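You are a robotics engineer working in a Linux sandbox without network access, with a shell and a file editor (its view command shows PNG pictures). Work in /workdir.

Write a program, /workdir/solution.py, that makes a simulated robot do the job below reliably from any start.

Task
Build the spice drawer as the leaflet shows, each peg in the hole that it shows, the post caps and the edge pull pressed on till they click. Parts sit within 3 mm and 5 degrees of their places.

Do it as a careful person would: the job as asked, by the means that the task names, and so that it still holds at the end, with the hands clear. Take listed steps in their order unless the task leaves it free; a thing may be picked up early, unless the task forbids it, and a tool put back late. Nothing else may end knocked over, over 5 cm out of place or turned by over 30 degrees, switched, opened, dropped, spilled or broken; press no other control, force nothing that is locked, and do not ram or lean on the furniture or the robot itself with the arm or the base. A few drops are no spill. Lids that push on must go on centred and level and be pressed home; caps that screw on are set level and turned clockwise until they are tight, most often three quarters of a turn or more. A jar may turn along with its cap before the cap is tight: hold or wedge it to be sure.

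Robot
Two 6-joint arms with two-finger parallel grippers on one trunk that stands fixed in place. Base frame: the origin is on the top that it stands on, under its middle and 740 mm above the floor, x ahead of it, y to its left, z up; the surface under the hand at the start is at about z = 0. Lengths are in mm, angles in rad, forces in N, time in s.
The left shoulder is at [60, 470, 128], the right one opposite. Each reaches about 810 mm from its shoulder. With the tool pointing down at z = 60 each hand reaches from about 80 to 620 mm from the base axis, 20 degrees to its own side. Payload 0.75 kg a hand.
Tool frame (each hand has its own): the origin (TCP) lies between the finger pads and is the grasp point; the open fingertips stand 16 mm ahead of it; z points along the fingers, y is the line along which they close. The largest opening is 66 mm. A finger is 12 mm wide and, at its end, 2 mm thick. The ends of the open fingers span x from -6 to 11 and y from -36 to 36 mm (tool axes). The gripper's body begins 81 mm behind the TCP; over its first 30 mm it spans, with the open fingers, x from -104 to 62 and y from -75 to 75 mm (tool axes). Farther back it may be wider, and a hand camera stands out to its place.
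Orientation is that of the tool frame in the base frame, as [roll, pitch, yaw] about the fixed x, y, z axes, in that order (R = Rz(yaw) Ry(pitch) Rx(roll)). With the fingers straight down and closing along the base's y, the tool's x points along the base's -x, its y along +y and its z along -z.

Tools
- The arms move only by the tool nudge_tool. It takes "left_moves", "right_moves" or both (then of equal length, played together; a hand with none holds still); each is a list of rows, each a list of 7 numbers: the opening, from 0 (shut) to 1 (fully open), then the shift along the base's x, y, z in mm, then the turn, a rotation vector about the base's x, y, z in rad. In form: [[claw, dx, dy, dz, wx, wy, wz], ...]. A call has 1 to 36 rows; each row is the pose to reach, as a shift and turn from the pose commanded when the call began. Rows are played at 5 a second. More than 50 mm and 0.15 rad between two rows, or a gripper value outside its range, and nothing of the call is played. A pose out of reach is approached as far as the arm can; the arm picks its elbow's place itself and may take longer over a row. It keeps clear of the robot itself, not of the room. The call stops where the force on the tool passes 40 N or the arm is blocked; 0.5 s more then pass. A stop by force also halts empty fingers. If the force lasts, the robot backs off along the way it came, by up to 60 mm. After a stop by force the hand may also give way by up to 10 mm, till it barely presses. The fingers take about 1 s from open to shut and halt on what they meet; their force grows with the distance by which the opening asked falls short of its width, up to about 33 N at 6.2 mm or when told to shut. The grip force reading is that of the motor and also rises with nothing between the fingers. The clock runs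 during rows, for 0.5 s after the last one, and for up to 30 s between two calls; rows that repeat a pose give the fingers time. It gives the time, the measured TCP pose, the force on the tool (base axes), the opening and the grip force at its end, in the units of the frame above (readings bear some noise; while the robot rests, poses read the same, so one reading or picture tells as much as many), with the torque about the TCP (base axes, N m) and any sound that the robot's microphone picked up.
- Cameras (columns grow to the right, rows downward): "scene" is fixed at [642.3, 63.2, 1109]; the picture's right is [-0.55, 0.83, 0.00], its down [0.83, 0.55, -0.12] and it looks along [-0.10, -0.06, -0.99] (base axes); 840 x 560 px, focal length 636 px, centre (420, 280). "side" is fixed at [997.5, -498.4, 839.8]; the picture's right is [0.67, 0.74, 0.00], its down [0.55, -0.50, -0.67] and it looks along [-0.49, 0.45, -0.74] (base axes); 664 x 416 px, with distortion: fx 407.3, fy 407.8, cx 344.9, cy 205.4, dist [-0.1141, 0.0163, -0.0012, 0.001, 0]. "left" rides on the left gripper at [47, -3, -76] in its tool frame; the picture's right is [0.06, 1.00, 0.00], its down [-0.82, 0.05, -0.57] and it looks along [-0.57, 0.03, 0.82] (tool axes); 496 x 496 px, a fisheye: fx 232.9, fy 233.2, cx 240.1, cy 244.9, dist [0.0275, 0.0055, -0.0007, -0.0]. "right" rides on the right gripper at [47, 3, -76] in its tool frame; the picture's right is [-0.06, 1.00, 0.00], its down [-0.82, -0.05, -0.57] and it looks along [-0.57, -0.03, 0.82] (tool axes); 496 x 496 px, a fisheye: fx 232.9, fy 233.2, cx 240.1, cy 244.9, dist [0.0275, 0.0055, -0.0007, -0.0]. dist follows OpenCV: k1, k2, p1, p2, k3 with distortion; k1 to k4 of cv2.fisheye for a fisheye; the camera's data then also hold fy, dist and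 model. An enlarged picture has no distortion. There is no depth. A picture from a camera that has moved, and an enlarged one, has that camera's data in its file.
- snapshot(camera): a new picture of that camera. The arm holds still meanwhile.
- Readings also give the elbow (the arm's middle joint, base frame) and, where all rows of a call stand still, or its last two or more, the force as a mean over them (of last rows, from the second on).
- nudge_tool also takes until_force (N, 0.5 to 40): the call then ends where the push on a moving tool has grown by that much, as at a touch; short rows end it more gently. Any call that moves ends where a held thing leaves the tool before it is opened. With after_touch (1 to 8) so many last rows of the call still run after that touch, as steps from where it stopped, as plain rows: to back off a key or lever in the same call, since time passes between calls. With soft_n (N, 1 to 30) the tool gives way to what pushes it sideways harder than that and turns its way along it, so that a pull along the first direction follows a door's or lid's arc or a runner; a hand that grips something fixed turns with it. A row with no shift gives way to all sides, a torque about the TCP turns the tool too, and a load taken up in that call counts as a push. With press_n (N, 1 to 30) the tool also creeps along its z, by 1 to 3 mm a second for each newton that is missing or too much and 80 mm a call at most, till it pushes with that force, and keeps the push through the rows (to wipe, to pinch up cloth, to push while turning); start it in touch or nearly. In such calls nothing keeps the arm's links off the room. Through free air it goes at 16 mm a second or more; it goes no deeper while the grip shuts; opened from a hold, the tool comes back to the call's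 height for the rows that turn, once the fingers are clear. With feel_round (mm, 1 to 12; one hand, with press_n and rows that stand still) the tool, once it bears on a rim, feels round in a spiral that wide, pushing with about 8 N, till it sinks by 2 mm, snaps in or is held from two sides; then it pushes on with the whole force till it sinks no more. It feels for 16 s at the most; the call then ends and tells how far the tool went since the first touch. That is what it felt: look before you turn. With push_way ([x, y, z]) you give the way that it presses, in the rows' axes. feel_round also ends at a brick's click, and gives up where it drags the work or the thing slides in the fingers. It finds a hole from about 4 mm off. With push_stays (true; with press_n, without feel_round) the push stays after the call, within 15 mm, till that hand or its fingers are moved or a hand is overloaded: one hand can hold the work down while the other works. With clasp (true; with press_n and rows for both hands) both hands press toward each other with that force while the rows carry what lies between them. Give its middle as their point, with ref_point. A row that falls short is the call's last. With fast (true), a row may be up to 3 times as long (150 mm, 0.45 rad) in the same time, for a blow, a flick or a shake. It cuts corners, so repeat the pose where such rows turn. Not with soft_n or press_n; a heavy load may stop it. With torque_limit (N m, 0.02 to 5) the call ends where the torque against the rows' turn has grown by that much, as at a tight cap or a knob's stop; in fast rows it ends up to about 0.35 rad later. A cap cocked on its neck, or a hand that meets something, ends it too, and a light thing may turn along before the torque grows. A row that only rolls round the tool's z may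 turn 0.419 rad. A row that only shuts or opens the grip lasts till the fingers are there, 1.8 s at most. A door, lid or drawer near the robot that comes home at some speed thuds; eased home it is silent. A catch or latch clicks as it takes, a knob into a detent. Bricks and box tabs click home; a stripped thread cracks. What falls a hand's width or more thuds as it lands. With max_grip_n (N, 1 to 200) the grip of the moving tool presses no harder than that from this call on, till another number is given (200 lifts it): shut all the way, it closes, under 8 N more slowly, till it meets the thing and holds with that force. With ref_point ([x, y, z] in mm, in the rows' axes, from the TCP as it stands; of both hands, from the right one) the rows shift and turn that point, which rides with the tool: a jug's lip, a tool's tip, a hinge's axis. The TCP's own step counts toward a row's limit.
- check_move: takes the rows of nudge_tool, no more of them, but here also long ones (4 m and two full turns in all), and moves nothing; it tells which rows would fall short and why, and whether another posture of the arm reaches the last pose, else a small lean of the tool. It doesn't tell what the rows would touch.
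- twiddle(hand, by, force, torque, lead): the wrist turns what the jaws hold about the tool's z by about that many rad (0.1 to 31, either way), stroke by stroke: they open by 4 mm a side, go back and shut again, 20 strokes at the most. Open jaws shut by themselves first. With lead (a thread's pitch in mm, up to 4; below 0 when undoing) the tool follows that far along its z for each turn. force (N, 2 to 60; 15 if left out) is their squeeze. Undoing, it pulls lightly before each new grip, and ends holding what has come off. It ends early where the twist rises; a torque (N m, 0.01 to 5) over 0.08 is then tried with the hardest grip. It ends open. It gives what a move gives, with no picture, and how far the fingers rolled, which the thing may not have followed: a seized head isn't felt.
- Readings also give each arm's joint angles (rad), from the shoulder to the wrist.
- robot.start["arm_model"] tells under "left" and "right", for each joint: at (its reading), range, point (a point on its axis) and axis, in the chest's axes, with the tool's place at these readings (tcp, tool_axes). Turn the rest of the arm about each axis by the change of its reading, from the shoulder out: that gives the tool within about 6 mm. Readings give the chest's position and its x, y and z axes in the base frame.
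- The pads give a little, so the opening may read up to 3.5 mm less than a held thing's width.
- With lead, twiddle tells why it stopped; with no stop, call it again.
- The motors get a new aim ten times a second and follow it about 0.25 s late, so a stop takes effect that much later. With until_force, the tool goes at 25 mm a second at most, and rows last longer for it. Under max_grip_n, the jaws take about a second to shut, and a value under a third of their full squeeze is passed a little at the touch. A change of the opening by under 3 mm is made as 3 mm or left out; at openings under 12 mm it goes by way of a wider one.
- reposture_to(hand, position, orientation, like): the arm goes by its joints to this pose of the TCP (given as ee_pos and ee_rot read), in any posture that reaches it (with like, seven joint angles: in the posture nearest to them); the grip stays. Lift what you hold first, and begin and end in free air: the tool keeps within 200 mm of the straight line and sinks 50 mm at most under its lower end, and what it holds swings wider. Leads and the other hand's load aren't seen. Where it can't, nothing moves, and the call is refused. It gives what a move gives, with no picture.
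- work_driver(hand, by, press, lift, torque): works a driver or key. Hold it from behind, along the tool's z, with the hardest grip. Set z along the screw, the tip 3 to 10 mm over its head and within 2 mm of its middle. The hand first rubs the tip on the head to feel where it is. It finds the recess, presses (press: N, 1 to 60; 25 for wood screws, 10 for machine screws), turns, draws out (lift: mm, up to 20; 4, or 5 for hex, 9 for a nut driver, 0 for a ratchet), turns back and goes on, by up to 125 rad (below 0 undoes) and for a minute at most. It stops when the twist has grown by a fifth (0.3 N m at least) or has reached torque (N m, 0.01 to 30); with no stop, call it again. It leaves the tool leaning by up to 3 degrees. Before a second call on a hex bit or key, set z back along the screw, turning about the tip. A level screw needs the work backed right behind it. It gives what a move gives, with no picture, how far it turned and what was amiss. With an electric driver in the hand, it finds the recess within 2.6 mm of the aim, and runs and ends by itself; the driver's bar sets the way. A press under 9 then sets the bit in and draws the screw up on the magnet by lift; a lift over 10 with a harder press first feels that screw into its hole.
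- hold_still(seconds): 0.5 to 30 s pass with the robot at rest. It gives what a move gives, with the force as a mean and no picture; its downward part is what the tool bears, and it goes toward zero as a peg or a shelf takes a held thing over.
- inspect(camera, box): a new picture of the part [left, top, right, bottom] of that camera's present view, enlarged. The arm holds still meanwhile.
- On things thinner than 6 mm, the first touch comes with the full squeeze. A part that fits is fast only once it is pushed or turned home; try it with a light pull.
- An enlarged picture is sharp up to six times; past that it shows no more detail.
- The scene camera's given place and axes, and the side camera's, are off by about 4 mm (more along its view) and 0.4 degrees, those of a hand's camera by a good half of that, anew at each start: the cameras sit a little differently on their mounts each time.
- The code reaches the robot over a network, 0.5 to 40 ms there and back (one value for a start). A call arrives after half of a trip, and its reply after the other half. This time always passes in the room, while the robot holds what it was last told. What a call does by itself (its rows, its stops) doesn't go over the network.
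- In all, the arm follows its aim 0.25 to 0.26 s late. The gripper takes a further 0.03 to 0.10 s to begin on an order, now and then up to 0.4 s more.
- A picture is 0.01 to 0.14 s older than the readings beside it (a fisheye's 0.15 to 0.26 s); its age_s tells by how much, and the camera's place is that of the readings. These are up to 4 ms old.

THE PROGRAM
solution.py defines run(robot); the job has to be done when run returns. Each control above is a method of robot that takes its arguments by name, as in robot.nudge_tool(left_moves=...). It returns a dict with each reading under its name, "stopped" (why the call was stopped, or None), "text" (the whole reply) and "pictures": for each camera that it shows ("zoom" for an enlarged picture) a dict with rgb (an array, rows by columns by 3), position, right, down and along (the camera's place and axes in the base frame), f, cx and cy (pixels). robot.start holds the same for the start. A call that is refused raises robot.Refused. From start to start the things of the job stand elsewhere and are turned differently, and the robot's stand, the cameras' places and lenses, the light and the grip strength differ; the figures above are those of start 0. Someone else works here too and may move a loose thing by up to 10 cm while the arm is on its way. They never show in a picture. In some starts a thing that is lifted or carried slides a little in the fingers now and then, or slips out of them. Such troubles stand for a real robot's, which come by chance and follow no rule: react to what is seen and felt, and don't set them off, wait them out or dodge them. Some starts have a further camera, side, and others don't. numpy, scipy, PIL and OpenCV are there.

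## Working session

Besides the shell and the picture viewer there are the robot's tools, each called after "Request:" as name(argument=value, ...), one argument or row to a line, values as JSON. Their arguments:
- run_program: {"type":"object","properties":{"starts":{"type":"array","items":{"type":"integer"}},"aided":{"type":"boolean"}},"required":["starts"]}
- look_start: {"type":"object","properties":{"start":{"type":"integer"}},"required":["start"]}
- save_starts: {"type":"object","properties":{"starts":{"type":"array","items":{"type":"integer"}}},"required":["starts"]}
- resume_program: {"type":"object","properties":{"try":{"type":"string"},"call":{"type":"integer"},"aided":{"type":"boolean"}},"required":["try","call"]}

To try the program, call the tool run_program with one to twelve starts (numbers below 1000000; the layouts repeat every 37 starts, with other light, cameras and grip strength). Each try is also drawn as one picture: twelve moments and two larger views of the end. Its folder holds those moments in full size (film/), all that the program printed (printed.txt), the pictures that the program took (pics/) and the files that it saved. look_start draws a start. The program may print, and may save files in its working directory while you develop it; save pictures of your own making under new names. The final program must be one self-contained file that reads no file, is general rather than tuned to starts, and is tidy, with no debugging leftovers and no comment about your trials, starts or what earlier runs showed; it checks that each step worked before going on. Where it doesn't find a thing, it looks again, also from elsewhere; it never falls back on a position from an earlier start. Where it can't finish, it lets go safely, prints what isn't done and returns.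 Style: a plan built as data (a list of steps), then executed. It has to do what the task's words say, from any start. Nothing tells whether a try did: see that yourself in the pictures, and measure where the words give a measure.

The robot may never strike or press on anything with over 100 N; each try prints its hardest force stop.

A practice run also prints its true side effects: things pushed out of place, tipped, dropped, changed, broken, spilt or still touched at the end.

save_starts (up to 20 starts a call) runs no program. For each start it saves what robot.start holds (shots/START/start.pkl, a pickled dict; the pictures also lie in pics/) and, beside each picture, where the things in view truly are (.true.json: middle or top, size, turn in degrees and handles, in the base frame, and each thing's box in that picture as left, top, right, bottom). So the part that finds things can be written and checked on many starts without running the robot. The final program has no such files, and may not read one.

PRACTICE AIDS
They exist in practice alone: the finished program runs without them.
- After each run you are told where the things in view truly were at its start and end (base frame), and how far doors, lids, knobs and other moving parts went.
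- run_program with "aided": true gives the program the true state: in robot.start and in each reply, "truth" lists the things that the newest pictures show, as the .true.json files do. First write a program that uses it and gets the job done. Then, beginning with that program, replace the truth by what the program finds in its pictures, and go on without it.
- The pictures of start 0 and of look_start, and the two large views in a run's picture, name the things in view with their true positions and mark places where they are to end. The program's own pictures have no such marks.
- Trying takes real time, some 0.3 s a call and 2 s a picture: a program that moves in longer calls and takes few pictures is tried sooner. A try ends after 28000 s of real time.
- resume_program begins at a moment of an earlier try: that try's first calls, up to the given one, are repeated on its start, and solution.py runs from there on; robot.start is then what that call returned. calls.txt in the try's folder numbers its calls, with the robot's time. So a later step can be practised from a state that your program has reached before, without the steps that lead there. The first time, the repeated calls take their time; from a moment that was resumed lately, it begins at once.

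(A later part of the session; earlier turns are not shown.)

```bash
cd /workdir && cat src/cell.py
```

```text
# ---------------------------------------------------------------- the robot among its things

TABLE = Blocks.of(box(-300, 1000, -1000, 1000, -100, 0))
ROBOT_FRAME = Blocks.of([box(-80, 90, -70, 70, 0, 1200)] + [square(half, 0, top, 60, 470 * side) for side in (-1, 1) for half, top in ((112, 45), (68, 175))])
PARKED = {hand: joints(SHOULDER[hand], tool_pose((300, 500 * side, 320), 0, 0.1)) for hand, side in SIDE.items()}
STANDING, LEANING, EDGE_ON = (4, 4, 0.4, 1.0, 0.3, 3), (3, 3, 0.4, 2, 2, 3), (1, 4, 0.4, 1.0, 0.3, 3)
HELD = (4, 0.8, 4, 0.8, 4, 0.8)
CAMERA_OFF = offset_grid((3, 3), (3, 3), 0, (2.5, 0.5), (2.5, 0.5), (1, 1))
GONE, SEEN, WELL_SEEN = 0.3, 0.45, 0.7
LEEWAY = 4.0


class Thing:
    """A part or a fixture. Its pose is kept in the frame of the thing or arm that holds it.
    A part has strayed if it was found away from its place; glimpse is then the picture that showed it, till it has been sized up."""

    def __init__(self, kind, T, holder=None):
        self.kind, self.fitted, self.score, self.strayed, self.glimpse = kind, False, WELL_SEEN, False, None
        self.put(T, holder)

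    def put(self, T, holder=None):
        self.holder, self.local = holder, squared_up(T if holder is None else inv(holder.T) @ T)

    @property
    def T(self):
        return self.local if self.holder is None else self.holder.T @ self.local

    @property
    def corners(self):
        return apply(self.T, self.kind.shape.corners)

    @property
    def pivot(self):
        """The frame in which it is apt to shift: between the pads if held, else under its middle, with z as upright as may be."""
        if isinstance(self.holder, Arm):
            return inv(self.local) @ PAD_MIDDLE @ rot_y(np.arctan2(*self.holder.T[2, [0, 2]]))
        return SAME if self.T[2, 2] > 0.9 else inv(self.T) @ pose(apply(self.T, self.kind.shape.middle))


class Cell:
    """The arms, the cameras, and what is known of the things on the table."""

    def __init__(self, robot):
        self.link = Link(robot)
        self.arms = left, right = [Arm(self.link, hand) for hand in SIDE]
        left.other, right.other = right, left
        self.scene = self.link.lenses["scene"].T
        self.things, self.board, self.home, self.wood, self.last_views = [], None, None, {}, []
        self.random = np.random.default_rng(0)

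    def add(self, kind, T, holder=None):
        self.things.append(Thing(kind, T, holder))
        return self.things[-1]

    def forget(self, part):
        part.fitted = False
        self.things.remove(part)

    @property
    def drawer(self):
        """The drawer bottom and all that is fitted to it."""
        return [t for t in self.things if t is self.board or t.fitted]

    @property
    def fixtures(self):
        return [t for t in self.things if t.kind in (BOTTOM_KIND, TRAY_KIND, RACK_KIND)]

    def in_the_way(self, part):
        """Whether a loose part lies on the drawer bottom or close by it."""
        return part.holder in (None, self.board) and part.kind.shape.blocks.at(part.T).clearance(BOTTOM.blocks.at(self.board.T), 60.0) < 60

    def loose(self, kind):
        return [t for t in self.things if t.kind is kind and not t.fitted]

    def lacks(self, kind):
        return sum(t.kind is kind for t in self.things) < STOCK.count(kind)

    def support(self, point, inset=0.0):
        """The fixture under a point, if there is one."""
        for fixture in self.fixtures:
            low, high = fixture.kind.shape.boxes[0]
            if (np.abs(apply(inv(fixture.T), point) - (low + high) / 2) < (high - low) / 2 - inset)[:2].all():
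                return fixture
        return None

    def level(self, point, inset=0.0):
        """The height of the top under a point."""
        fixture = self.support(point, inset)
        return fixture.T[2, 3] if fixture else 0.0

    # ---- keeping clear

    def obstacles(self, *but):
        standing = [t for t in self.things if t not in but and not isinstance(t.holder, Arm)]
        return Blocks.joined([TABLE, ROBOT_FRAME] + [t.kind.shape.blocks.at(t.T, t.kind.margin) for t in standing])

    @staticmethod
    def bulk(arm, read):
        """The arm's links, hand and load with the joints at these readings."""
        tools = arm.modelled(read, arm.error)
        parts = [link_blocks(arm.shoulder, read + arm.error[:6]).at(SAME), hand_blocks(max(arm.width, 66 * arm.claw), margin=2).at(tools)]
        return Blocks.joined(parts + ([arm.load.kind.shape.blocks.at(tools @ arm.load.local)] if arm.load else []))

    def travel(self, arm, goal):
        """Takes an arm to a tool pose, or to joint readings, by a way that keeps clear of everything."""
        arm.renew_aim()
        arm.stand()
        arm.bias = SAME
        goal = goal if goal.ndim == 1 else arm.joints_for(goal)
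        arm.swing(*self.clear_way(arm, arm.meant, goal), goal)

    def clear_way(self, arm, start, goal):
        """Postures to pass between two others: the first detour that is clear, or else the best one, improved by small changes."""
        fixed = Blocks.joined([self.obstacles(), self.bulk(arm.other, arm.other.read_joints())])
        tight = self.bulk(arm, np.array([start, goal])).clearance(fixed, 30.0)

        def rated(vias):
            stops = [start, *vias, goal]
            path = np.vstack([np.linspace(a, b, int(np.abs(b - a).max() / 0.04) + 2) for a, b in zip(stops, stops[1:])])
            if (path[:, 4] < min(0.25, start[4], goal[4])).any() or (path < JOINT_LOW).any() or (path > JOINT_HIGH).any():
                return np.inf, np.inf, vias
            away = norm(forward(arm.base, path)[:, None, :3, 3] - forward(arm.base, np.array([start, goal]))[:, :3, 3])
            lack = np.maximum(np.minimum(22, (tight - 3 + 0.12 * away).min(1)) - self.bulk(arm, path).clearance(fixed, 22.0), 0)
            return lack.max() + lack.sum() / 10, lack.max(), vias

        best, detours = (np.inf, np.inf, []), self.detours(arm, start, goal)
        for _ in range(600):
            vias = next(detours, None)
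            if vias is None:
                vias = np.array(list(best[2]) or [(start + goal) / 2])
                vias = vias + self.random.normal(0, 0.15, vias.shape) * (self.random.random(vias.shape) < 0.3)
            best = min(best, rated(vias), key=lambda way: way[0])
            if best[0] == 0:
                break
        if best[0] > 0 or _ > 16: log('  travel', arm.hand[0], goal, 'tries', _, 'short %.1f' % best[1], tight)  #dev
        if best[1] > 8 or tight[1] < -LEEWAY:
            raise Trouble(f"there is no clear way for the {arm.hand} arm")
        return best[2]

    def travel_near(self, arm, poses):
        """Travels to the first of the tool poses that is within reach and well clear, or else to the clearest."""
        arm.bias = SAME
        read = arm.joints_for(np.array(poses))
        room = self.bulk(arm, read).clearance(self.obstacles(), 15.0)
        self.travel(arm, read[np.argmax(room - 100 * np.isinf(awkwardness(read + arm.error[:6])) - 100 * (read[:, 2] < 0.35))])

    def detours(self, arm, start, goal):
        """Lists of postures to pass on the way, the shortest first."""
        def raised(q, height):
            up = arm.joints_for(shifted(arm.modelled(q, arm.error), UP * height))
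            return up if np.isfinite(awkwardness(up)) else q - [0, height / norm(forward(arm.base, q)[:2, 3] - arm.base[:2]), 0, 0, 0, 0]

        for first, last in sorted(itertools.product((0, 50, 100, 170), repeat=2), key=sum):
            yield [raised(q, height) for q, height in ((start, first), (goal, last)) if height]
        for _ in range(100):
            first, last = self.random.choice((0, 30, 80, 150), 2)
            middle = start + (goal - start) * self.random.uniform(0.2, 0.8, 6) + self.random.normal([0, -0.3, 0.1, 0, 0, 0], 0.25)
            yield [raised(start, first), middle, raised(goal, last)]

    def back_off(self, arm):
        """Takes a hand straight out from among things: upward, or if empty along its fingers where that is clearer."""
        arm.stand()
        ways = []
        for way in [UP] + ([] if arm.load else [-arm.T[:3, 2]]):
            poses = shifted(arm.T, np.arange(0, 125, 8)[:, None] * way)
            read = arm.joints_for(poses)
            room = self.bulk(arm, read).clearance(self.obstacles(), 8.0)
            last = np.argmax(room - 100 * (read[:, 2] < min(0.45, read[0, 2])))
            ways.append((room[1:last + 1].min(initial=8.0), last, poses[last]))
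        _, last, T = max(ways, key=lambda way: way[0])
        if last:
            arm.go(T, speed=6)

    def park(self, *arms):
        for arm in arms or self.arms:
            if np.abs(arm.read_joints() - PARKED[arm.hand]).max() > 0.1:
                self.travel(arm, PARKED[arm.hand])

    # ---- looking

    def eye(self, camera):
        return next((arm.camera for arm in self.arms if arm.hand == camera), self.scene)

    def sight(self, views, free=(), used=(), sigma=None):
        """Sets up a fit of the free things (each with its spread) and, if sigma is given, the cameras, helped by the used things;
        all else only hides. Gives the sight, and the bodies of the things and of the cameras, these by their names."""
        cameras = {view.camera: Body(None, self.eye(view.camera), sigma) for view in views}

        def body(shape, T, holder, *more):
            carrier = cameras.get(holder.hand) if isinstance(holder, Arm) else None
            return Body(shape, T if carrier is None else inv(carrier.T) @ T, *more, carrier=carrier)

        things = {t: body(t.kind.shape, t.T, t.holder, free[t] if t in free else None, t in free or t in used, t.pivot) for t in self.things}
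        robot = [body(shape, T, arm, None, False) for arm in self.arms for shape, T in arm.shapes]
        return Sight({view: cameras[view.camera] for view in views}, [*things.values(), *robot]), things | cameras

    def from_above(self, free):
        """Fits things in a close-up from the scene camera; gives their bodies, and leaves it to the caller to believe them."""
        sight, bodies = self.sight([self.link.close_up("scene", self.scene, np.vstack([t.corners for t in free]))], free)
        sight.refine((10, 6, 3, 2))
        shown('above', sight, bodies, free, self)  #dev
        return bodies

    def from_hands(self, targets, free, used, offsets=None):
        """Fits things, and the cameras if there are used things to go by, in two pictures from each of the hands: a whole one and
        a close-up of its target points. The free things are first sought at the offsets. Gives the bodies."""
        pairs = [(self.link.picture(arm.hand), self.link.close_up(arm.hand, arm.camera, points, 3.0)) for arm, points in targets.items()]
        self.last_views = [view for pair in pairs for view in pair]
        dump(self, self.last_views, free, used, offsets)  #dev
        return self.fit_views(pairs, free, used, offsets)  #dev

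    def fit_views(self, pairs, free, used, offsets):  #dev
        sight, bodies = self.sight(self.last_views, free, used, (2.5, 2.5, 2.5, 1, 1, 1) if used else None)
        biases = {bodies[arm.hand]: arm.bias for arm in self.arms if arm.hand in bodies}
        starts = [inv(biases.get(b, SAME)) @ b.T for b in sight.free]
        scenery = [b for b in sight.bodies if b.used and b.carrier is None]
        for pair in pairs if used else ():
            camera = sight.views[pair[0]]
            Sight(dict.fromkeys(pair, camera), sight.bodies).only(camera, scenery, sight.search(camera, CAMERA_OFF, pair[:1], scenery))
        view, slack = (pairs[0][0], 2) if len(pairs) == 1 else (pairs[1][1], 3)
        for body in [bodies[t] for t in free if offsets is not None]:
            sight.only(body, [body], sight.search(body, offsets, [view], [body], slack, keep=4))
        sight.refine((4, 2), starts)
        shown('hand ' + ' '.join(pair[0].camera[0] for pair in pairs), sight, bodies, free, self)  #dev
        for group in ([t for t in used if t not in free], [t for t in used if t is self.board]):
            scores, counts = np.array([(bodies[t].score, bodies[t].count) for t in group]).reshape(-1, 2).T
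            if counts.sum() > 80 and scores @ counts < SEEN * counts.sum():
                raise Trouble("things aren't where they were")
        return bodies

    def believe(self, bodies, things=()):
        """Takes over fitted poses: first those of the hands' cameras, then those of the things."""
        for arm in self.arms:
            if arm.hand in bodies:
                arm.correct(bodies[arm.hand].T)
        for thing in things:
            thing.put(bodies[thing].placed, thing.holder)

    def watch(self, arm, poses):
        """Takes the other hand to where it sees an arm's load from the side as that goes through the poses, and is out of its way."""
        tools = poses @ inv(arm.load.local)
        swept = [self.bulk(arm, q) for q in arm.joints_for(np.array([arm.T, *tools, tools[-1] @ at(0, 0, -STAND_OFF)]))]
        self.look_on(arm.other, arm.load, poses, tools[0, :3, 1], swept, [[(arm.shapes[0][0], T)] for T in tools])

    def look_on(self, watcher, part, poses, way, swept=(), hands=((),)):
        """Takes a hand to where it sees a part in each of the poses, as far as may be along a way or against it.
        It keeps off the swept blocks and looks past the hand that goes with each pose."""
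        watcher.grip(66)
        watcher.bias = SAME
        points = part.kind.shape.points[self.random.permutation(len(part.kind.shape.points))[:60]]
        points = np.array([apply(T, points) for T in poses])
        grid = np.meshgrid(np.arange(0, 360, 15) * DEG, np.arange(30, 81, 12) * DEG, np.arange(4) * np.pi / 2, (0, 0.25), (130, 170, 220, 280, 350))
        heading, pitch, roll, lean, distance = (a.ravel() for a in grid)
        eyes = tool_pose(points.mean((0, 1)), heading, pitch) @ rot_z(roll) @ pose(-distance[:, None] * UP)
        posts = eyes @ rot_y(lean) @ pose(-HAND_CAMERA)
        cost = awkwardness(watcher.posture(posts)) / 2 + 4 * (1 - np.abs(eyes[:, :3, 2] @ way)) + distance / 150
        if np.isinf(cost.min()):
            raise Trouble(f"the {watcher.hand} hand can't get a look at the {part.kind.name}")
        posts, cost = posts[np.isfinite(cost)], cost[np.isfinite(cost)]
        room = self.bulk(watcher, watcher.joints_for(posts)).clearance(Blocks.joined([self.obstacles(), *swept]), 40.0)
        cost += 2 * ramp(room, 40, 18) + 100 * ramp(room, 18, -20)
        posts, cost = posts[np.argsort(cost)[:80]], np.sort(cost)[:80]
        standing = [(t.kind.shape, t.T) for t in self.things if t is not part and not isinstance(t.holder, Arm)]
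        screens = [Group(standing + list(hand)) for hand in hands]
        fingers, lens = watcher.shapes[0][0], self.link.lenses[watcher.hand]
        for (i, T), (screen, P) in itertools.product(enumerate(posts), zip(screens, points)):
            camera = T @ watcher.camera_in_tool
            hidden = screen.hides(camera[:3, 3], P) | fingers.hides(HAND_CAMERA, apply(inv(T), P))
            cost[i] += 6 * (hidden | ~lens.inside(lens.project(apply(inv(camera), P)), 25)).mean() / len(poses)
        log('  watch %.1f' % cost.min(), (posts[cost.argmin()] @ watcher.camera_in_tool)[:3, 3] - points.mean((0, 1)), 'y', way)  #dev
        self.travel(watcher, posts[cost.argmin()])
```

```bash
cd /workdir && cat src/survey.py src/kinds.py
```

```text
# ---------------------------------------------------------------- taking stock

LEAFLET_LEAN = rot_y(-29.5 * DEG)
IN_RACK = [(BACK_KIND, at(-100, 0, 0, -90)), (RIBBED_KIND, at(-50, 0, 0, -90)), (PLAIN_KIND, at(0, 0, 0, 90)), (LONG_KIND, at(50, 0, 0, 90)),
           (SHORT_KIND, at(100, -75, 0, 90)), (SHORT_KIND, at(100, 75, 0, 90)), (FRONT_KIND, at(-150, 0, 0, 90))]
ON_TRAY = ([(CAP_KIND, at(40, y, 8.1)) for y in TRAY_ROW] + [(POST_KIND, at(-100, y)) for y in TRAY_ROW]
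           + [(PULL_KIND, at(105, 0, 17.2))] + [(PEG_KIND, at(-30, y)) for y in TRAY_ROW])
PLACES = {RACK_KIND: IN_RACK, TRAY_KIND: ON_TRAY}
STOCK = [kind for kind, _ in IN_RACK + ON_TRAY]
LOOKOUTS = [((400, 400, 300), -2.0, 0.1), ((470, 330, 250), -1.2, 0.0), ((400, 440, 250), 0.3, -0.2)]
ON_A_TOP = (8, 8, 0.01, 0.01, 0.01, 3)


def clear_the_view(cell):
    """Lifts each arm from the shoulder and swings it to its own side."""
    for arm in cell.arms:
        q = arm.read_joints()
        reach = norm(arm.T[:2, 3] - arm.base[:2])
        arm.swing(q - [0, max(0.02, (350 - arm.T[2, 3]) / reach), 0, 0, 0, 0], PARKED[arm.hand])
        arm.renew_aim()


def lookouts(cell):
    """Names one camera after another, with the arms placed anew for each view of the table."""
    cell.park()
    yield "scene"
    for arm in cell.arms:
        for point, heading, pitch in LOOKOUTS:
            cell.travel(arm, tool_pose(np.multiply(point, (1, arm.side, 1)), arm.side * heading, pitch))
            yield from ("scene", arm.hand)
        cell.park(arm)


def seek(cell, kind, finder, *more):
    """Looks from one place after another till the finder gives something."""
    for camera in lookouts(cell):
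        found = finder(cell, camera, cell.link.picture(camera), kind, *more)
        if found is not None:
            cell.park()
            return found
    raise Trouble(f"the {kind.name} wasn't found")


def unexplained(cell, camera, view, colour):
    """How much each pixel looks like the colour, leaving out the robot, the known parts and the leaflet."""
    sight, bodies = cell.sight([view])
    known = np.zeros((view.height, view.width), np.uint8)
    for body in set(sight.bodies) - {bodies[t] for t in cell.fixtures}:
        paint(known, view, SAME, body.shape, sight.in_camera(body, view))
    return likeness(view.tint - cell.wood.get(camera, cell.wood["scene"]), colour) * (1 - cv2.dilate(known, np.ones((3, 3))))


def best_fit(cell, camera, shape, poses, sigma, pivot=None, but=()):
    """Of rough poses of a shape, the one that fits a close-up best, as a body. The things in but hide nothing."""
    found = []
    for T in poses:
        view = cell.link.close_up(camera, cell.eye(camera), apply(T, shape.corners), 4.0)
        sight, bodies = cell.sight([view])
        body = Body(shape, T, sigma, pivot=inv(T) @ pose(apply(T, shape.middle)) if pivot is None else pivot)
        sight.bodies = [b for b in sight.bodies if b not in [bodies[t] for t in but]] + [body]
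        sight.best_of(body, sight.search(body, offset_grid((9, 1), (9, 1), 0, 0, 0, (4, 1)), [view], [body], slack=3) + [body.T])
        shown('fit ' + camera, sight, {None: body}, [None], cell)  #dev
        found.append(body)
    return max(found, key=lambda body: body.score * ramp(body.count, 0, 25), default=Body(shape, SAME))


def find_board(cell, camera, view, kind):
    """Finds the drawer bottom, and sets the scene camera's pose right by it."""
    board = Body(BOTTOM, spot_board(view, cell.eye(camera)), (20, 20, 0.01, 0.01, 0.01, 5))
    Sight({view: Body(None, cell.eye(camera))}, [board]).refine((5, 3))
    scene = Body(None, cell.scene, (4, 4, 8, 0.4, 0.4, 0.4))
    close = cell.link.close_up("scene", cell.scene, apply(board.T, BOTTOM.corners))
    if Sight({close: scene}, [board]).refine((12, 6, 3, 2)) < WELL_SEEN:
        return None
    cell.scene, cell.home, cell.wood["scene"] = scene.T, board.T, wood_tint(close, scene.T, board.T)
    return cell.add(kind, board.T)


def follow(cell, fixture):
    """Looks where a fixture stands now, with all that is on it, as it may have been pushed; gives how far it has gone."""
    before, corners = fixture.T, fixture.corners
    things = [t for t in cell.things if fixture in (t, t.holder)]
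    group = Group([(t.kind.shape, inv(before) @ t.T) for t in things])
    body = best_fit(cell, "scene", group, [before], ON_A_TOP, SAME, things)
    if body.score < 0.8 * fixture.score or gap(body.T, before)[0] > 5:
        view, rough = cell.link.picture("scene"), Body(group, before)
        poses = Sight({view: Body(None, cell.scene)}, [rough]).search(rough, offset_grid((111, 3), (111, 3), 0, 0, 0, (30, 1.5)), [view], [rough])
        moved = best_fit(cell, "scene", group, poses, ON_A_TOP, SAME, things)
        body = moved if moved.score > body.score + 0.05 else body
    log('  follow', fixture.kind.name, '%.2f' % body.score, vec(inv(before) @ body.T), 'from home %s' % vec(inv(cell.home) @ body.T) if fixture is cell.board else '')  #dev
    if body.score > SEEN:
        fixture.put(body.T)
        fixture.score = body.score
    elif fixture is cell.board:
        raise Trouble("the drawer bottom wasn't found again")
    return np.abs(corners - fixture.corners).max()


def find_leaflet(cell, camera, view, kind):
    rough = spot(view, cell.eye(camera), unexplained(cell, camera, view, kind.colour), LEAFLET, turned([LEAFLET_LEAN], range(-15, 16, 3)), 2)
    sheet = best_fit(cell, camera, LEAFLET, [T for _, T in rough], (15, 15, 3, 1, 2, 3), inv(LEAFLET_LEAN))
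    return cell.add(kind, sheet.T) if sheet.score > GONE else None


def read_leaflet(cell, camera, view, kind):
    """Gives the holes that the leaflet shows for the pegs."""
    sheet = cell.loose(kind)[0].T
    drawing = apply(sheet, [(0, y, z) for y in (70, 185) for z in (0, 100)])
    return read_drawing(cell.link.close_up(camera, cell.eye(camera), drawing), cell.eye(camera), sheet)


def find_holder(cell, camera, view, kind, top, marks):
    """Finds the rack or the tray by the first few parts on it."""
    places = PLACES[kind]
    group = Group([(k.shape, T) for k, T in places[:marks]])
    like = unexplained(cell, camera, view, places[0][0].colour)
    rough = spot(view, cell.eye(camera), like, group, turned([at(0, 0, top)], range(-24, 25, 3)), 3)
    body = best_fit(cell, camera, Group([(group, SAME), (kind.shape, SAME)]), [T for score, T in rough if score > 0.7 * rough[0][0]], ON_A_TOP)
    if body.score < SEEN:
        return None
    holder = cell.add(kind, body.T)
    for part, place in places:
        cell.add(part, body.T @ place, holder)
    return holder


def turn_about_if_wrong(cell, part, views):
    """Turns a part about in the mind if the pictures clearly show its marks so; says whether they did."""
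    middle, axes = apply(part.T, part.kind.shape.middle * (1, 0, 1)), part.T[:3, [1, 2] if part.kind.long else [0, 1]].T
    ways, evidence = [part.T, turned_about(part.T, middle, np.pi * max(axes, key=lambda axis: abs(axis[2])))], []
    for T in ways:
        part.put(T, part.holder)
        sight, _ = cell.sight(views)
        sight.bodies.append(Body(part.kind.marks, T, (0.5, 0.5, 0.5, 0.1, 0.1, 0.1)))
        sight.refine((5, 3))
        evidence.append((sight.bodies[-1].score - (0.3 if part.kind.long else 0.5)) * sight.bodies[-1].count)
    log('  marks', part.kind.name, np.array(evidence))  #dev
    wrong = evidence[1] > evidence[0] + 10
    part.put(ways[int(wrong)], part.holder)
    return wrong


def find_part(cell, camera, view, kind):
    """Looks all over the table for one more part of a kind, in each way that it can rest."""
    eye, stances = cell.eye(camera), []
    for rest in kind.rests:
        stances += turned([rest], range(0, 360 // (len(kind.turns) if abs(rest[2, 2]) > 0.9 else 1), 4 if kind.long else 15))
    like = unexplained(cell, camera, view, kind.colour)
    rough = spot(view, eye, like if kind.long else without_long_patches(view, eye, like, 140), kind.shape, stances, 5, level=cell.level)
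    body = best_fit(cell, camera, kind.shape, [T for score, T in rough if score > max(0.2, 0.7 * rough[0][0])], (8, 8, 1, 3, 3, 4))
    if body.score * ramp(body.count, 0, 25) < 0.5:
        return None
    middle, corners = apply(body.T, kind.shape.middle), apply(body.T, kind.shape.corners)
    ray = middle - eye[:3, 3]
    part = cell.add(kind, shifted(body.T, -ray / ray[2] * min(p[2] - cell.level(p, 4) for p in corners)), cell.support(middle))
    if kind.marks:
        turn_about_if_wrong(cell, part, [cell.link.close_up(camera, eye, around(apply(part.T, kind.shape.middle), 45), 5.0)])
    return part


def check_parts(cell):
    """Looks for each part where it was last, and in the empty places of the tray and the rack; forgets those that aren't there."""
    for fixture in cell.fixtures:
        for kind, place in PLACES.get(fixture.kind, ()):
            if cell.lacks(kind) and all(gap(fixture.T @ place, t.T)[0] > 15 for t in cell.things if t.kind is kind):
                cell.add(kind, fixture.T @ place, fixture)
    parts = [t for t in cell.things if t.kind in STOCK and not isinstance(t.holder, Arm)]
    while parts:
        near = [t for t in parts if t.holder is parts[0].holder and gap(t.T, parts[0].T)[0] < 350]
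        bodies = cell.from_above({part: (1, 1, 0.2, 0.3, 0.3, 1) for part in near})
        for part in near:
            parts.remove(part)
            if bodies[part].score < (0.6 * cell.board.score if part.fitted else SEEN) and bodies[part].count > 5:
                cell.forget(part)
            elif not part.fitted:
                part.put(bodies[part].T, part.holder)


def look_round(cell):
    """Takes stock of the fixtures and the parts from above."""
    for fixture in cell.fixtures:
        follow(cell, fixture)
    check_parts(cell)
    for kind in sorted(STOCK, key=lambda kind: -kind.shape.weight):
        if cell.lacks(kind):
            find_part(cell, "scene", cell.link.picture("scene"), kind)


def sight_board(cell, arm):
    """Has a hand look at the drawer bottom and the tray, and learn from it where it truly is."""
    view = cell.link.picture(arm.hand)
    sight, bodies = cell.sight([view], (), [t for t in cell.things if t.kind in (BOTTOM_KIND, TRAY_KIND, PEG_KIND)], (15, 15, 15, 4, 4, 4))
    camera, seen = bodies[arm.hand], [b for b in sight.bodies if b.used]
    grid = offset_grid(0, 0, (8, 8), (4, 0.7), (4, 0.7), (3, 1)) if arm.sightings else offset_grid(0, 0, (15, 15), (11, 1), (11, 1), (8, 2))
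    share = sight.best_of(camera, sight.search(camera, grid, [view], seen, slack=3, keep=3 if arm.sightings else 8) + [camera.T], (12, 8, 4, 2))
    shown('cal', sight, bodies, [], cell)  #dev
    if share > 0.5:
        before = arm.camera  #dev
        arm.learn(camera.T, camera.spread)
        cell.wood[arm.hand] = wood_tint(view, camera.T, cell.board.T)
        log('  cal %.2f' % share, vec(inv(before) @ camera.T), vec(inv(arm.camera) @ camera.T))  #dev


def sight_fingers(cell, arm):
    """Has a hand look at its own open fingers, to learn where its camera sits."""
    view = cell.link.picture(arm.hand)
    mount, fingers = Body(None, arm.mount, (2.3, 2.3, 2.3, 0.1, 0.1, 0.1)), Body(OPEN_FINGERS, SAME)
    sight = Sight({view: mount}, [fingers])
    if sight.best_of(mount, sight.search(mount, offset_grid((6, 0.7), (6, 0.7), (6, 1.5), 0, 0, 0), [view], [fingers], slack=1), (4, 3, 2)) > 0.7:
        log('mount', as_vector(inv(arm.mount) @ mount.T), fingers.score)  #dev
        arm.mount = mount.T


def calibrate(cell, arm):
    """Learns how an arm's readings err, from looks at the drawer bottom from a few sides."""
    side, arm.error, arm.sightings = arm.side, np.zeros(15), []
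    for offset, heading, pitch in [((10, 110, 190), -0.6, 0.45), ((-30, 60, 140), -1.4, 0.6), ((40, 110, 120), -0.3, 0.8), ((20, 60, 110), -0.9, 0.75)]:
        T = tool_pose(cell.board.T[:3, 3] + np.multiply(offset, (1, side, 1)), side * heading, pitch)
        while arm.posture(T)[2] < 0.95:
            T = shifted(T, (-5, 5 * side, 0))
        cell.travel(arm, T)
        if not arm.sightings:
            sight_fingers(cell, arm)
        sight_board(cell, arm)
    cell.park(arm)
    if follow(cell, cell.board) > 3 or len(arm.sightings) < 2:
        raise Trouble(f"the {arm.hand} hand didn't get a steady view of the drawer bottom")


# ---------------------------------------------------------------- the hand and the ways to hold each kind of part

FINGER_SLICES = (0, 5, 11, 18, 28, 42, 62, 97)
HAND_BODY = [box(-20, 33, -75, 75, -112, -81), box(36, 64, -18, 18, -100, -74), box(-104, -60, -25, 25, -145, -85),
             box(-30, 35, -40, 40, -225, -112)]
LINKS = [Shape(boxes, spacing=1e3) for boxes in ([square(22, 170, 300), box(-30, 80, -52, 52, 270, 330)],
                                                 [box(-25, 25, -50, 50, -25, 55), box(-20, 20, -27, 27, 55, 200)], [box(-25, 25, -40, 40, -110, 22)])]
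HAND_CAMERA = np.array([47.0, 0.0, -76.0])
PAD = np.array([(x, 0, z) for x in np.arange(-3, 8, 2.5) for z in np.arange(-5, 16, 2.5)])
PAD_MIDDLE = at(2, 0, 6)
OPEN_FINGERS = Lines([line for s in (-1, 1) for line in [((8, s * 36.6, 15), (14.7, s * 46.2, -14)), ((-4.4, s * 34.3, 14), (-11.8, s * 34.3, -30)),
                                                         ((-3, s * 34.1, 16), (5, s * 32.5, 16))]])


def finger_boxes(opening, closing=None):
    """The two tapering fingers in the tool's frame; with closing, all the room that they sweep as they shut to that width."""
    inner = (opening if closing is None else closing) / 2
    return [box(-4.2 - 0.168 * far, 7.6 + 0.24 * far, s * inner, s * (opening / 2 + min(2.5 + 0.33 * far, 26)), 16 - far, 16 - near)
            for s in (-1, 1) for near, far in zip(FINGER_SLICES, FINGER_SLICES[1:])]


def hand_blocks(opening, closing=None, margin=4.0):
    return Blocks.joined([Blocks.of(finger_boxes(opening, closing)), Blocks.of(HAND_BODY, margin)])


def link_poses(shoulder, q):
    _, upper, elbow, fore, _, _ = arm_frames(shoulder, q)
    return upper @ rot_y(-ELBOW_SET), elbow, fore


def link_blocks(shoulder, q):
    return Blocks.joined([shape.blocks.at(T) for shape, T in zip(LINKS, link_poses(shoulder, q))])


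@dataclass
class Faces:
    """Two opposite faces to grip: the middle plane (x and z of frame), its outline, and where on it the pads may lie."""
    frame: np.ndarray
    width: float
    outline: tuple
    xs: tuple
    zs: tuple
    least_cover: float = 0.55
    cost: float = 0.0
    margin: float = 4.0


class Kind:
    """A kind of thing: its shape and colour, the turns that leave it the same, its grips, the noses that go in first,
    the ways it can rest on a top (the best first), and the twins, turns that change its look by no more than some marks."""

    def __init__(self, name, shape, colour=None, faces=(), turns=1, lever=40.0, noses=((0, 0, -15),), rests=(SAME,), twins=(), marks=None, margin=0.0):
        self.name, self.shape, self.colour, self.faces = name, shape, colour, faces
        self.lever, self.twins, self.marks, self.margin = lever, twins, marks, margin
        self.rests = [shifted(R, -UP * apply(R, shape.corners)[:, 2].min()) for R in rests]
        self.size = np.ptp(shape.corners, axis=0)
        self.long = self.size.max() > 100
        self.turns, self.noses = rot_z(np.arange(turns) * 2 * np.pi / turns), np.array(noses, float)
        self._grips = None

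    def blindness(self):
        """A cost for each grip with which the hand's camera can't see past the fingers to any of the noses."""
        back = inv(self.grips[0])
        rays = self.noses @ back[:, :3, :3].transpose(0, 2, 1) + back[:, None, :3, 3] - HAND_CAMERA
        angle = np.arctan2(-rays[..., 0], rays[..., 2]) / DEG
        return 2 * (ramp(angle, 15, 27) + ramp(angle, -12, -24)).min(1)

    @property
    def grips(self):
        """Tool poses in the part's frame, with the width of each grip and a cost for its weakness."""
        if self._grips is None:
            self._grips = [np.concatenate(column) for column in zip(*map(self._grips_on, self.faces))]
        return self._grips

    def shun(self, G):
        """Makes the grips that are like one that failed cost more."""
        grips, _, cost = self.grips
        D = inv(self.turns @ G)[:, None] @ grips
        cost += 1.5 * np.exp(-(norm(D[..., :3, 3]) / 20) ** 2 - (4 - np.einsum("...ii", D)) / 0.3 ** 2).max(0)

    def _grips_on(self, faces):
        x, z, angle, roll = (a.ravel() for a in np.meshgrid(faces.xs, faces.zs, np.arange(-180, 180, 7.5) * DEG, (0, np.pi)))
        G = pose(np.c_[x, 0 * x, z]) @ rot_y(angle) @ rot_z(roll) @ inv(PAD_MIDDLE)
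        P = G[:, None, :3, 3] + PAD @ G[:, :3, :3].transpose(0, 2, 1)
        x0, x1, z0, z1 = faces.outline
        cover = ((P[..., 0] > x0) & (P[..., 0] < x1) & (P[..., 2] > z0) & (P[..., 2] < z1)).mean(1)
        G, cover = faces.frame @ G[cover >= faces.least_cover], cover[cover >= faces.least_cover]
        hand = hand_blocks(faces.width + 20, faces.width + 1.6)
        hand.half = hand.half + np.multiply(faces.margin, (1, 0, 1))
        free = hand.at(G).clearance(self.shape.blocks, 1.0) > 0
        off_centre = norm((G @ PAD_MIDDLE)[:, :3, 3] - self.shape.middle)
        return G[free], np.full(free.sum(), faces.width), (faces.cost + 2 * (1 - cover) ** 2 + (off_centre / self.lever) ** 2)[free]


def panel_kind(name, shape, colour, turns=1, lever=60.0):
    """A panel is held by its faces; one that lies flat, by a pair of ribs or, if it is low enough, by its edges."""
    length, half, height = shape.boxes[0, 1]
    xs = np.arange(-8 * ((length - 14) // 8), length - 13, 8)
    faces = [Faces(SAME, 2 * half, (-length, length, 0, height), xs[(np.abs(xs) < 50) | (xs % 16 == 0)], (height - 20, height - 13, height - 7, 12))]
    ribs = [b for b in shape.boxes if b[1, 2] == RIB_HEIGHT]
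    for x in [rib[1, 0] + 3.5 for rib in ribs[::2]]:
        faces.append(Faces(at(x, half + 2.5) @ QUARTER, 15, (-2.5, 2.5, 0, RIB_HEIGHT), (8.5, 9.5), (27, 35, 43), 0.1, 1.0, 0.5))
    if height < 56:
        faces.append(Faces(at(0, 0, height / 2) @ LYING, height, (-length, length, -3, 3), (-24, 0, 24), (-9, 9), 0.1, 2.0, 0.5))
    rests = [SAME, LYING, inv(LYING)][:3 if ribs else 2]
    return Kind(name, shape, colour, faces, turns, lever, [(-length, 0, 0), (length, 0, 0)], rests[::-1] if height < 56 else rests,
                half_turns((0, 0, height / 2)) if ribs else (), Shape(ribs) if ribs else None)


def half_turns(point):
    return [turned_about(SAME, point, np.pi * axis) for axis in np.eye(3)]


QUARTER, LYING, UPSIDE_DOWN = rot_z(np.pi / 2), rot_x(np.pi / 2), rot_x(np.pi)
PEG_KIND = Kind("peg", PEG, "green", [Faces(SAME, 18, (-9, 9, 0, 55), [0], range(10, 51, 8), 0.7),
                                      Faces(SAME, 18, (-9, 9, 0, 55), (-7, -4, 4, 7), (12, 26, 42), 0.5, 1.5)], turns=24, rests=(SAME, LYING))
POST_KIND = Kind("post", POST, "grey", [Faces(F, 22, (-11, 11, 0, 80), *where) for F in (SAME, QUARTER)
                                        for where in [([0], range(12, 73, 10), 0.8), ((-4, 4), (42, 62), 0.6, 1.5)]],
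                 lever=50.0, rests=LYING @ rot_z(np.arange(4) * np.pi / 2), twins=rot_z(np.arange(1, 4) * np.pi / 2), marks=POST_SLOTS)
CAP_KIND = Kind("cap", CAP, "black", [Faces(SAME, 28.5, (-14, 14, -8, 4), range(-9, 10, 3), (-2, 3, 5.5), 0.25),
                                      Faces(SAME, 28.5, (-14, 14, -8, 4), (-14, -12, 12, 14), (-2, 1), 0.33, 1.0),
                                      Faces(SAME, 28.5, (-14, 14, -8, 4), range(-6, 7, 3), (-9.5, -7), 0.25, 0.5)],
                turns=4, lever=12.0, noses=[(0, 0, -25)], rests=(SAME, LYING), twins=half_turns(CAP.middle)[:1], marks=CAP_HOLLOW)
PULL_KIND = Kind("edge pull", PULL, "brass", [Faces(at(9.1, 0) @ QUARTER, 40.6, (-40, 40, -6, 2.6), range(-32, 33, 8), zs, 0.25, cost)
                                              for zs, cost in (((0, 2, 4), 0), ((-9.5, -7.5), 0.5))],
                 noses=[(0, -40, -15), (0, 40, -15)], rests=(SAME, UPSIDE_DOWN), twins=half_turns(PULL.middle), marks=PULL_SEAM)
FRONT_KIND = panel_kind("oak front panel", FRONT, "oak", lever=40.0)
BACK_KIND = panel_kind("back panel", BACK, "grey")
RIBBED_KIND = panel_kind("ribbed side panel", RIBBED, "grey")
PLAIN_KIND = panel_kind("plain side panel", PLAIN, "grey", turns=2)
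LONG_KIND = panel_kind("long divider", LONG, "yellow")
SHORT_KIND = panel_kind("short divider", SHORT, "yellow", turns=2)
BOTTOM_KIND, TRAY_KIND, RACK_KIND = Kind("drawer bottom", BOTTOM), Kind("tray", TRAY), Kind("rack", RACK)
LEAFLET_KIND = Kind("leaflet", LEAFLET, "grey", margin=8.0)
```

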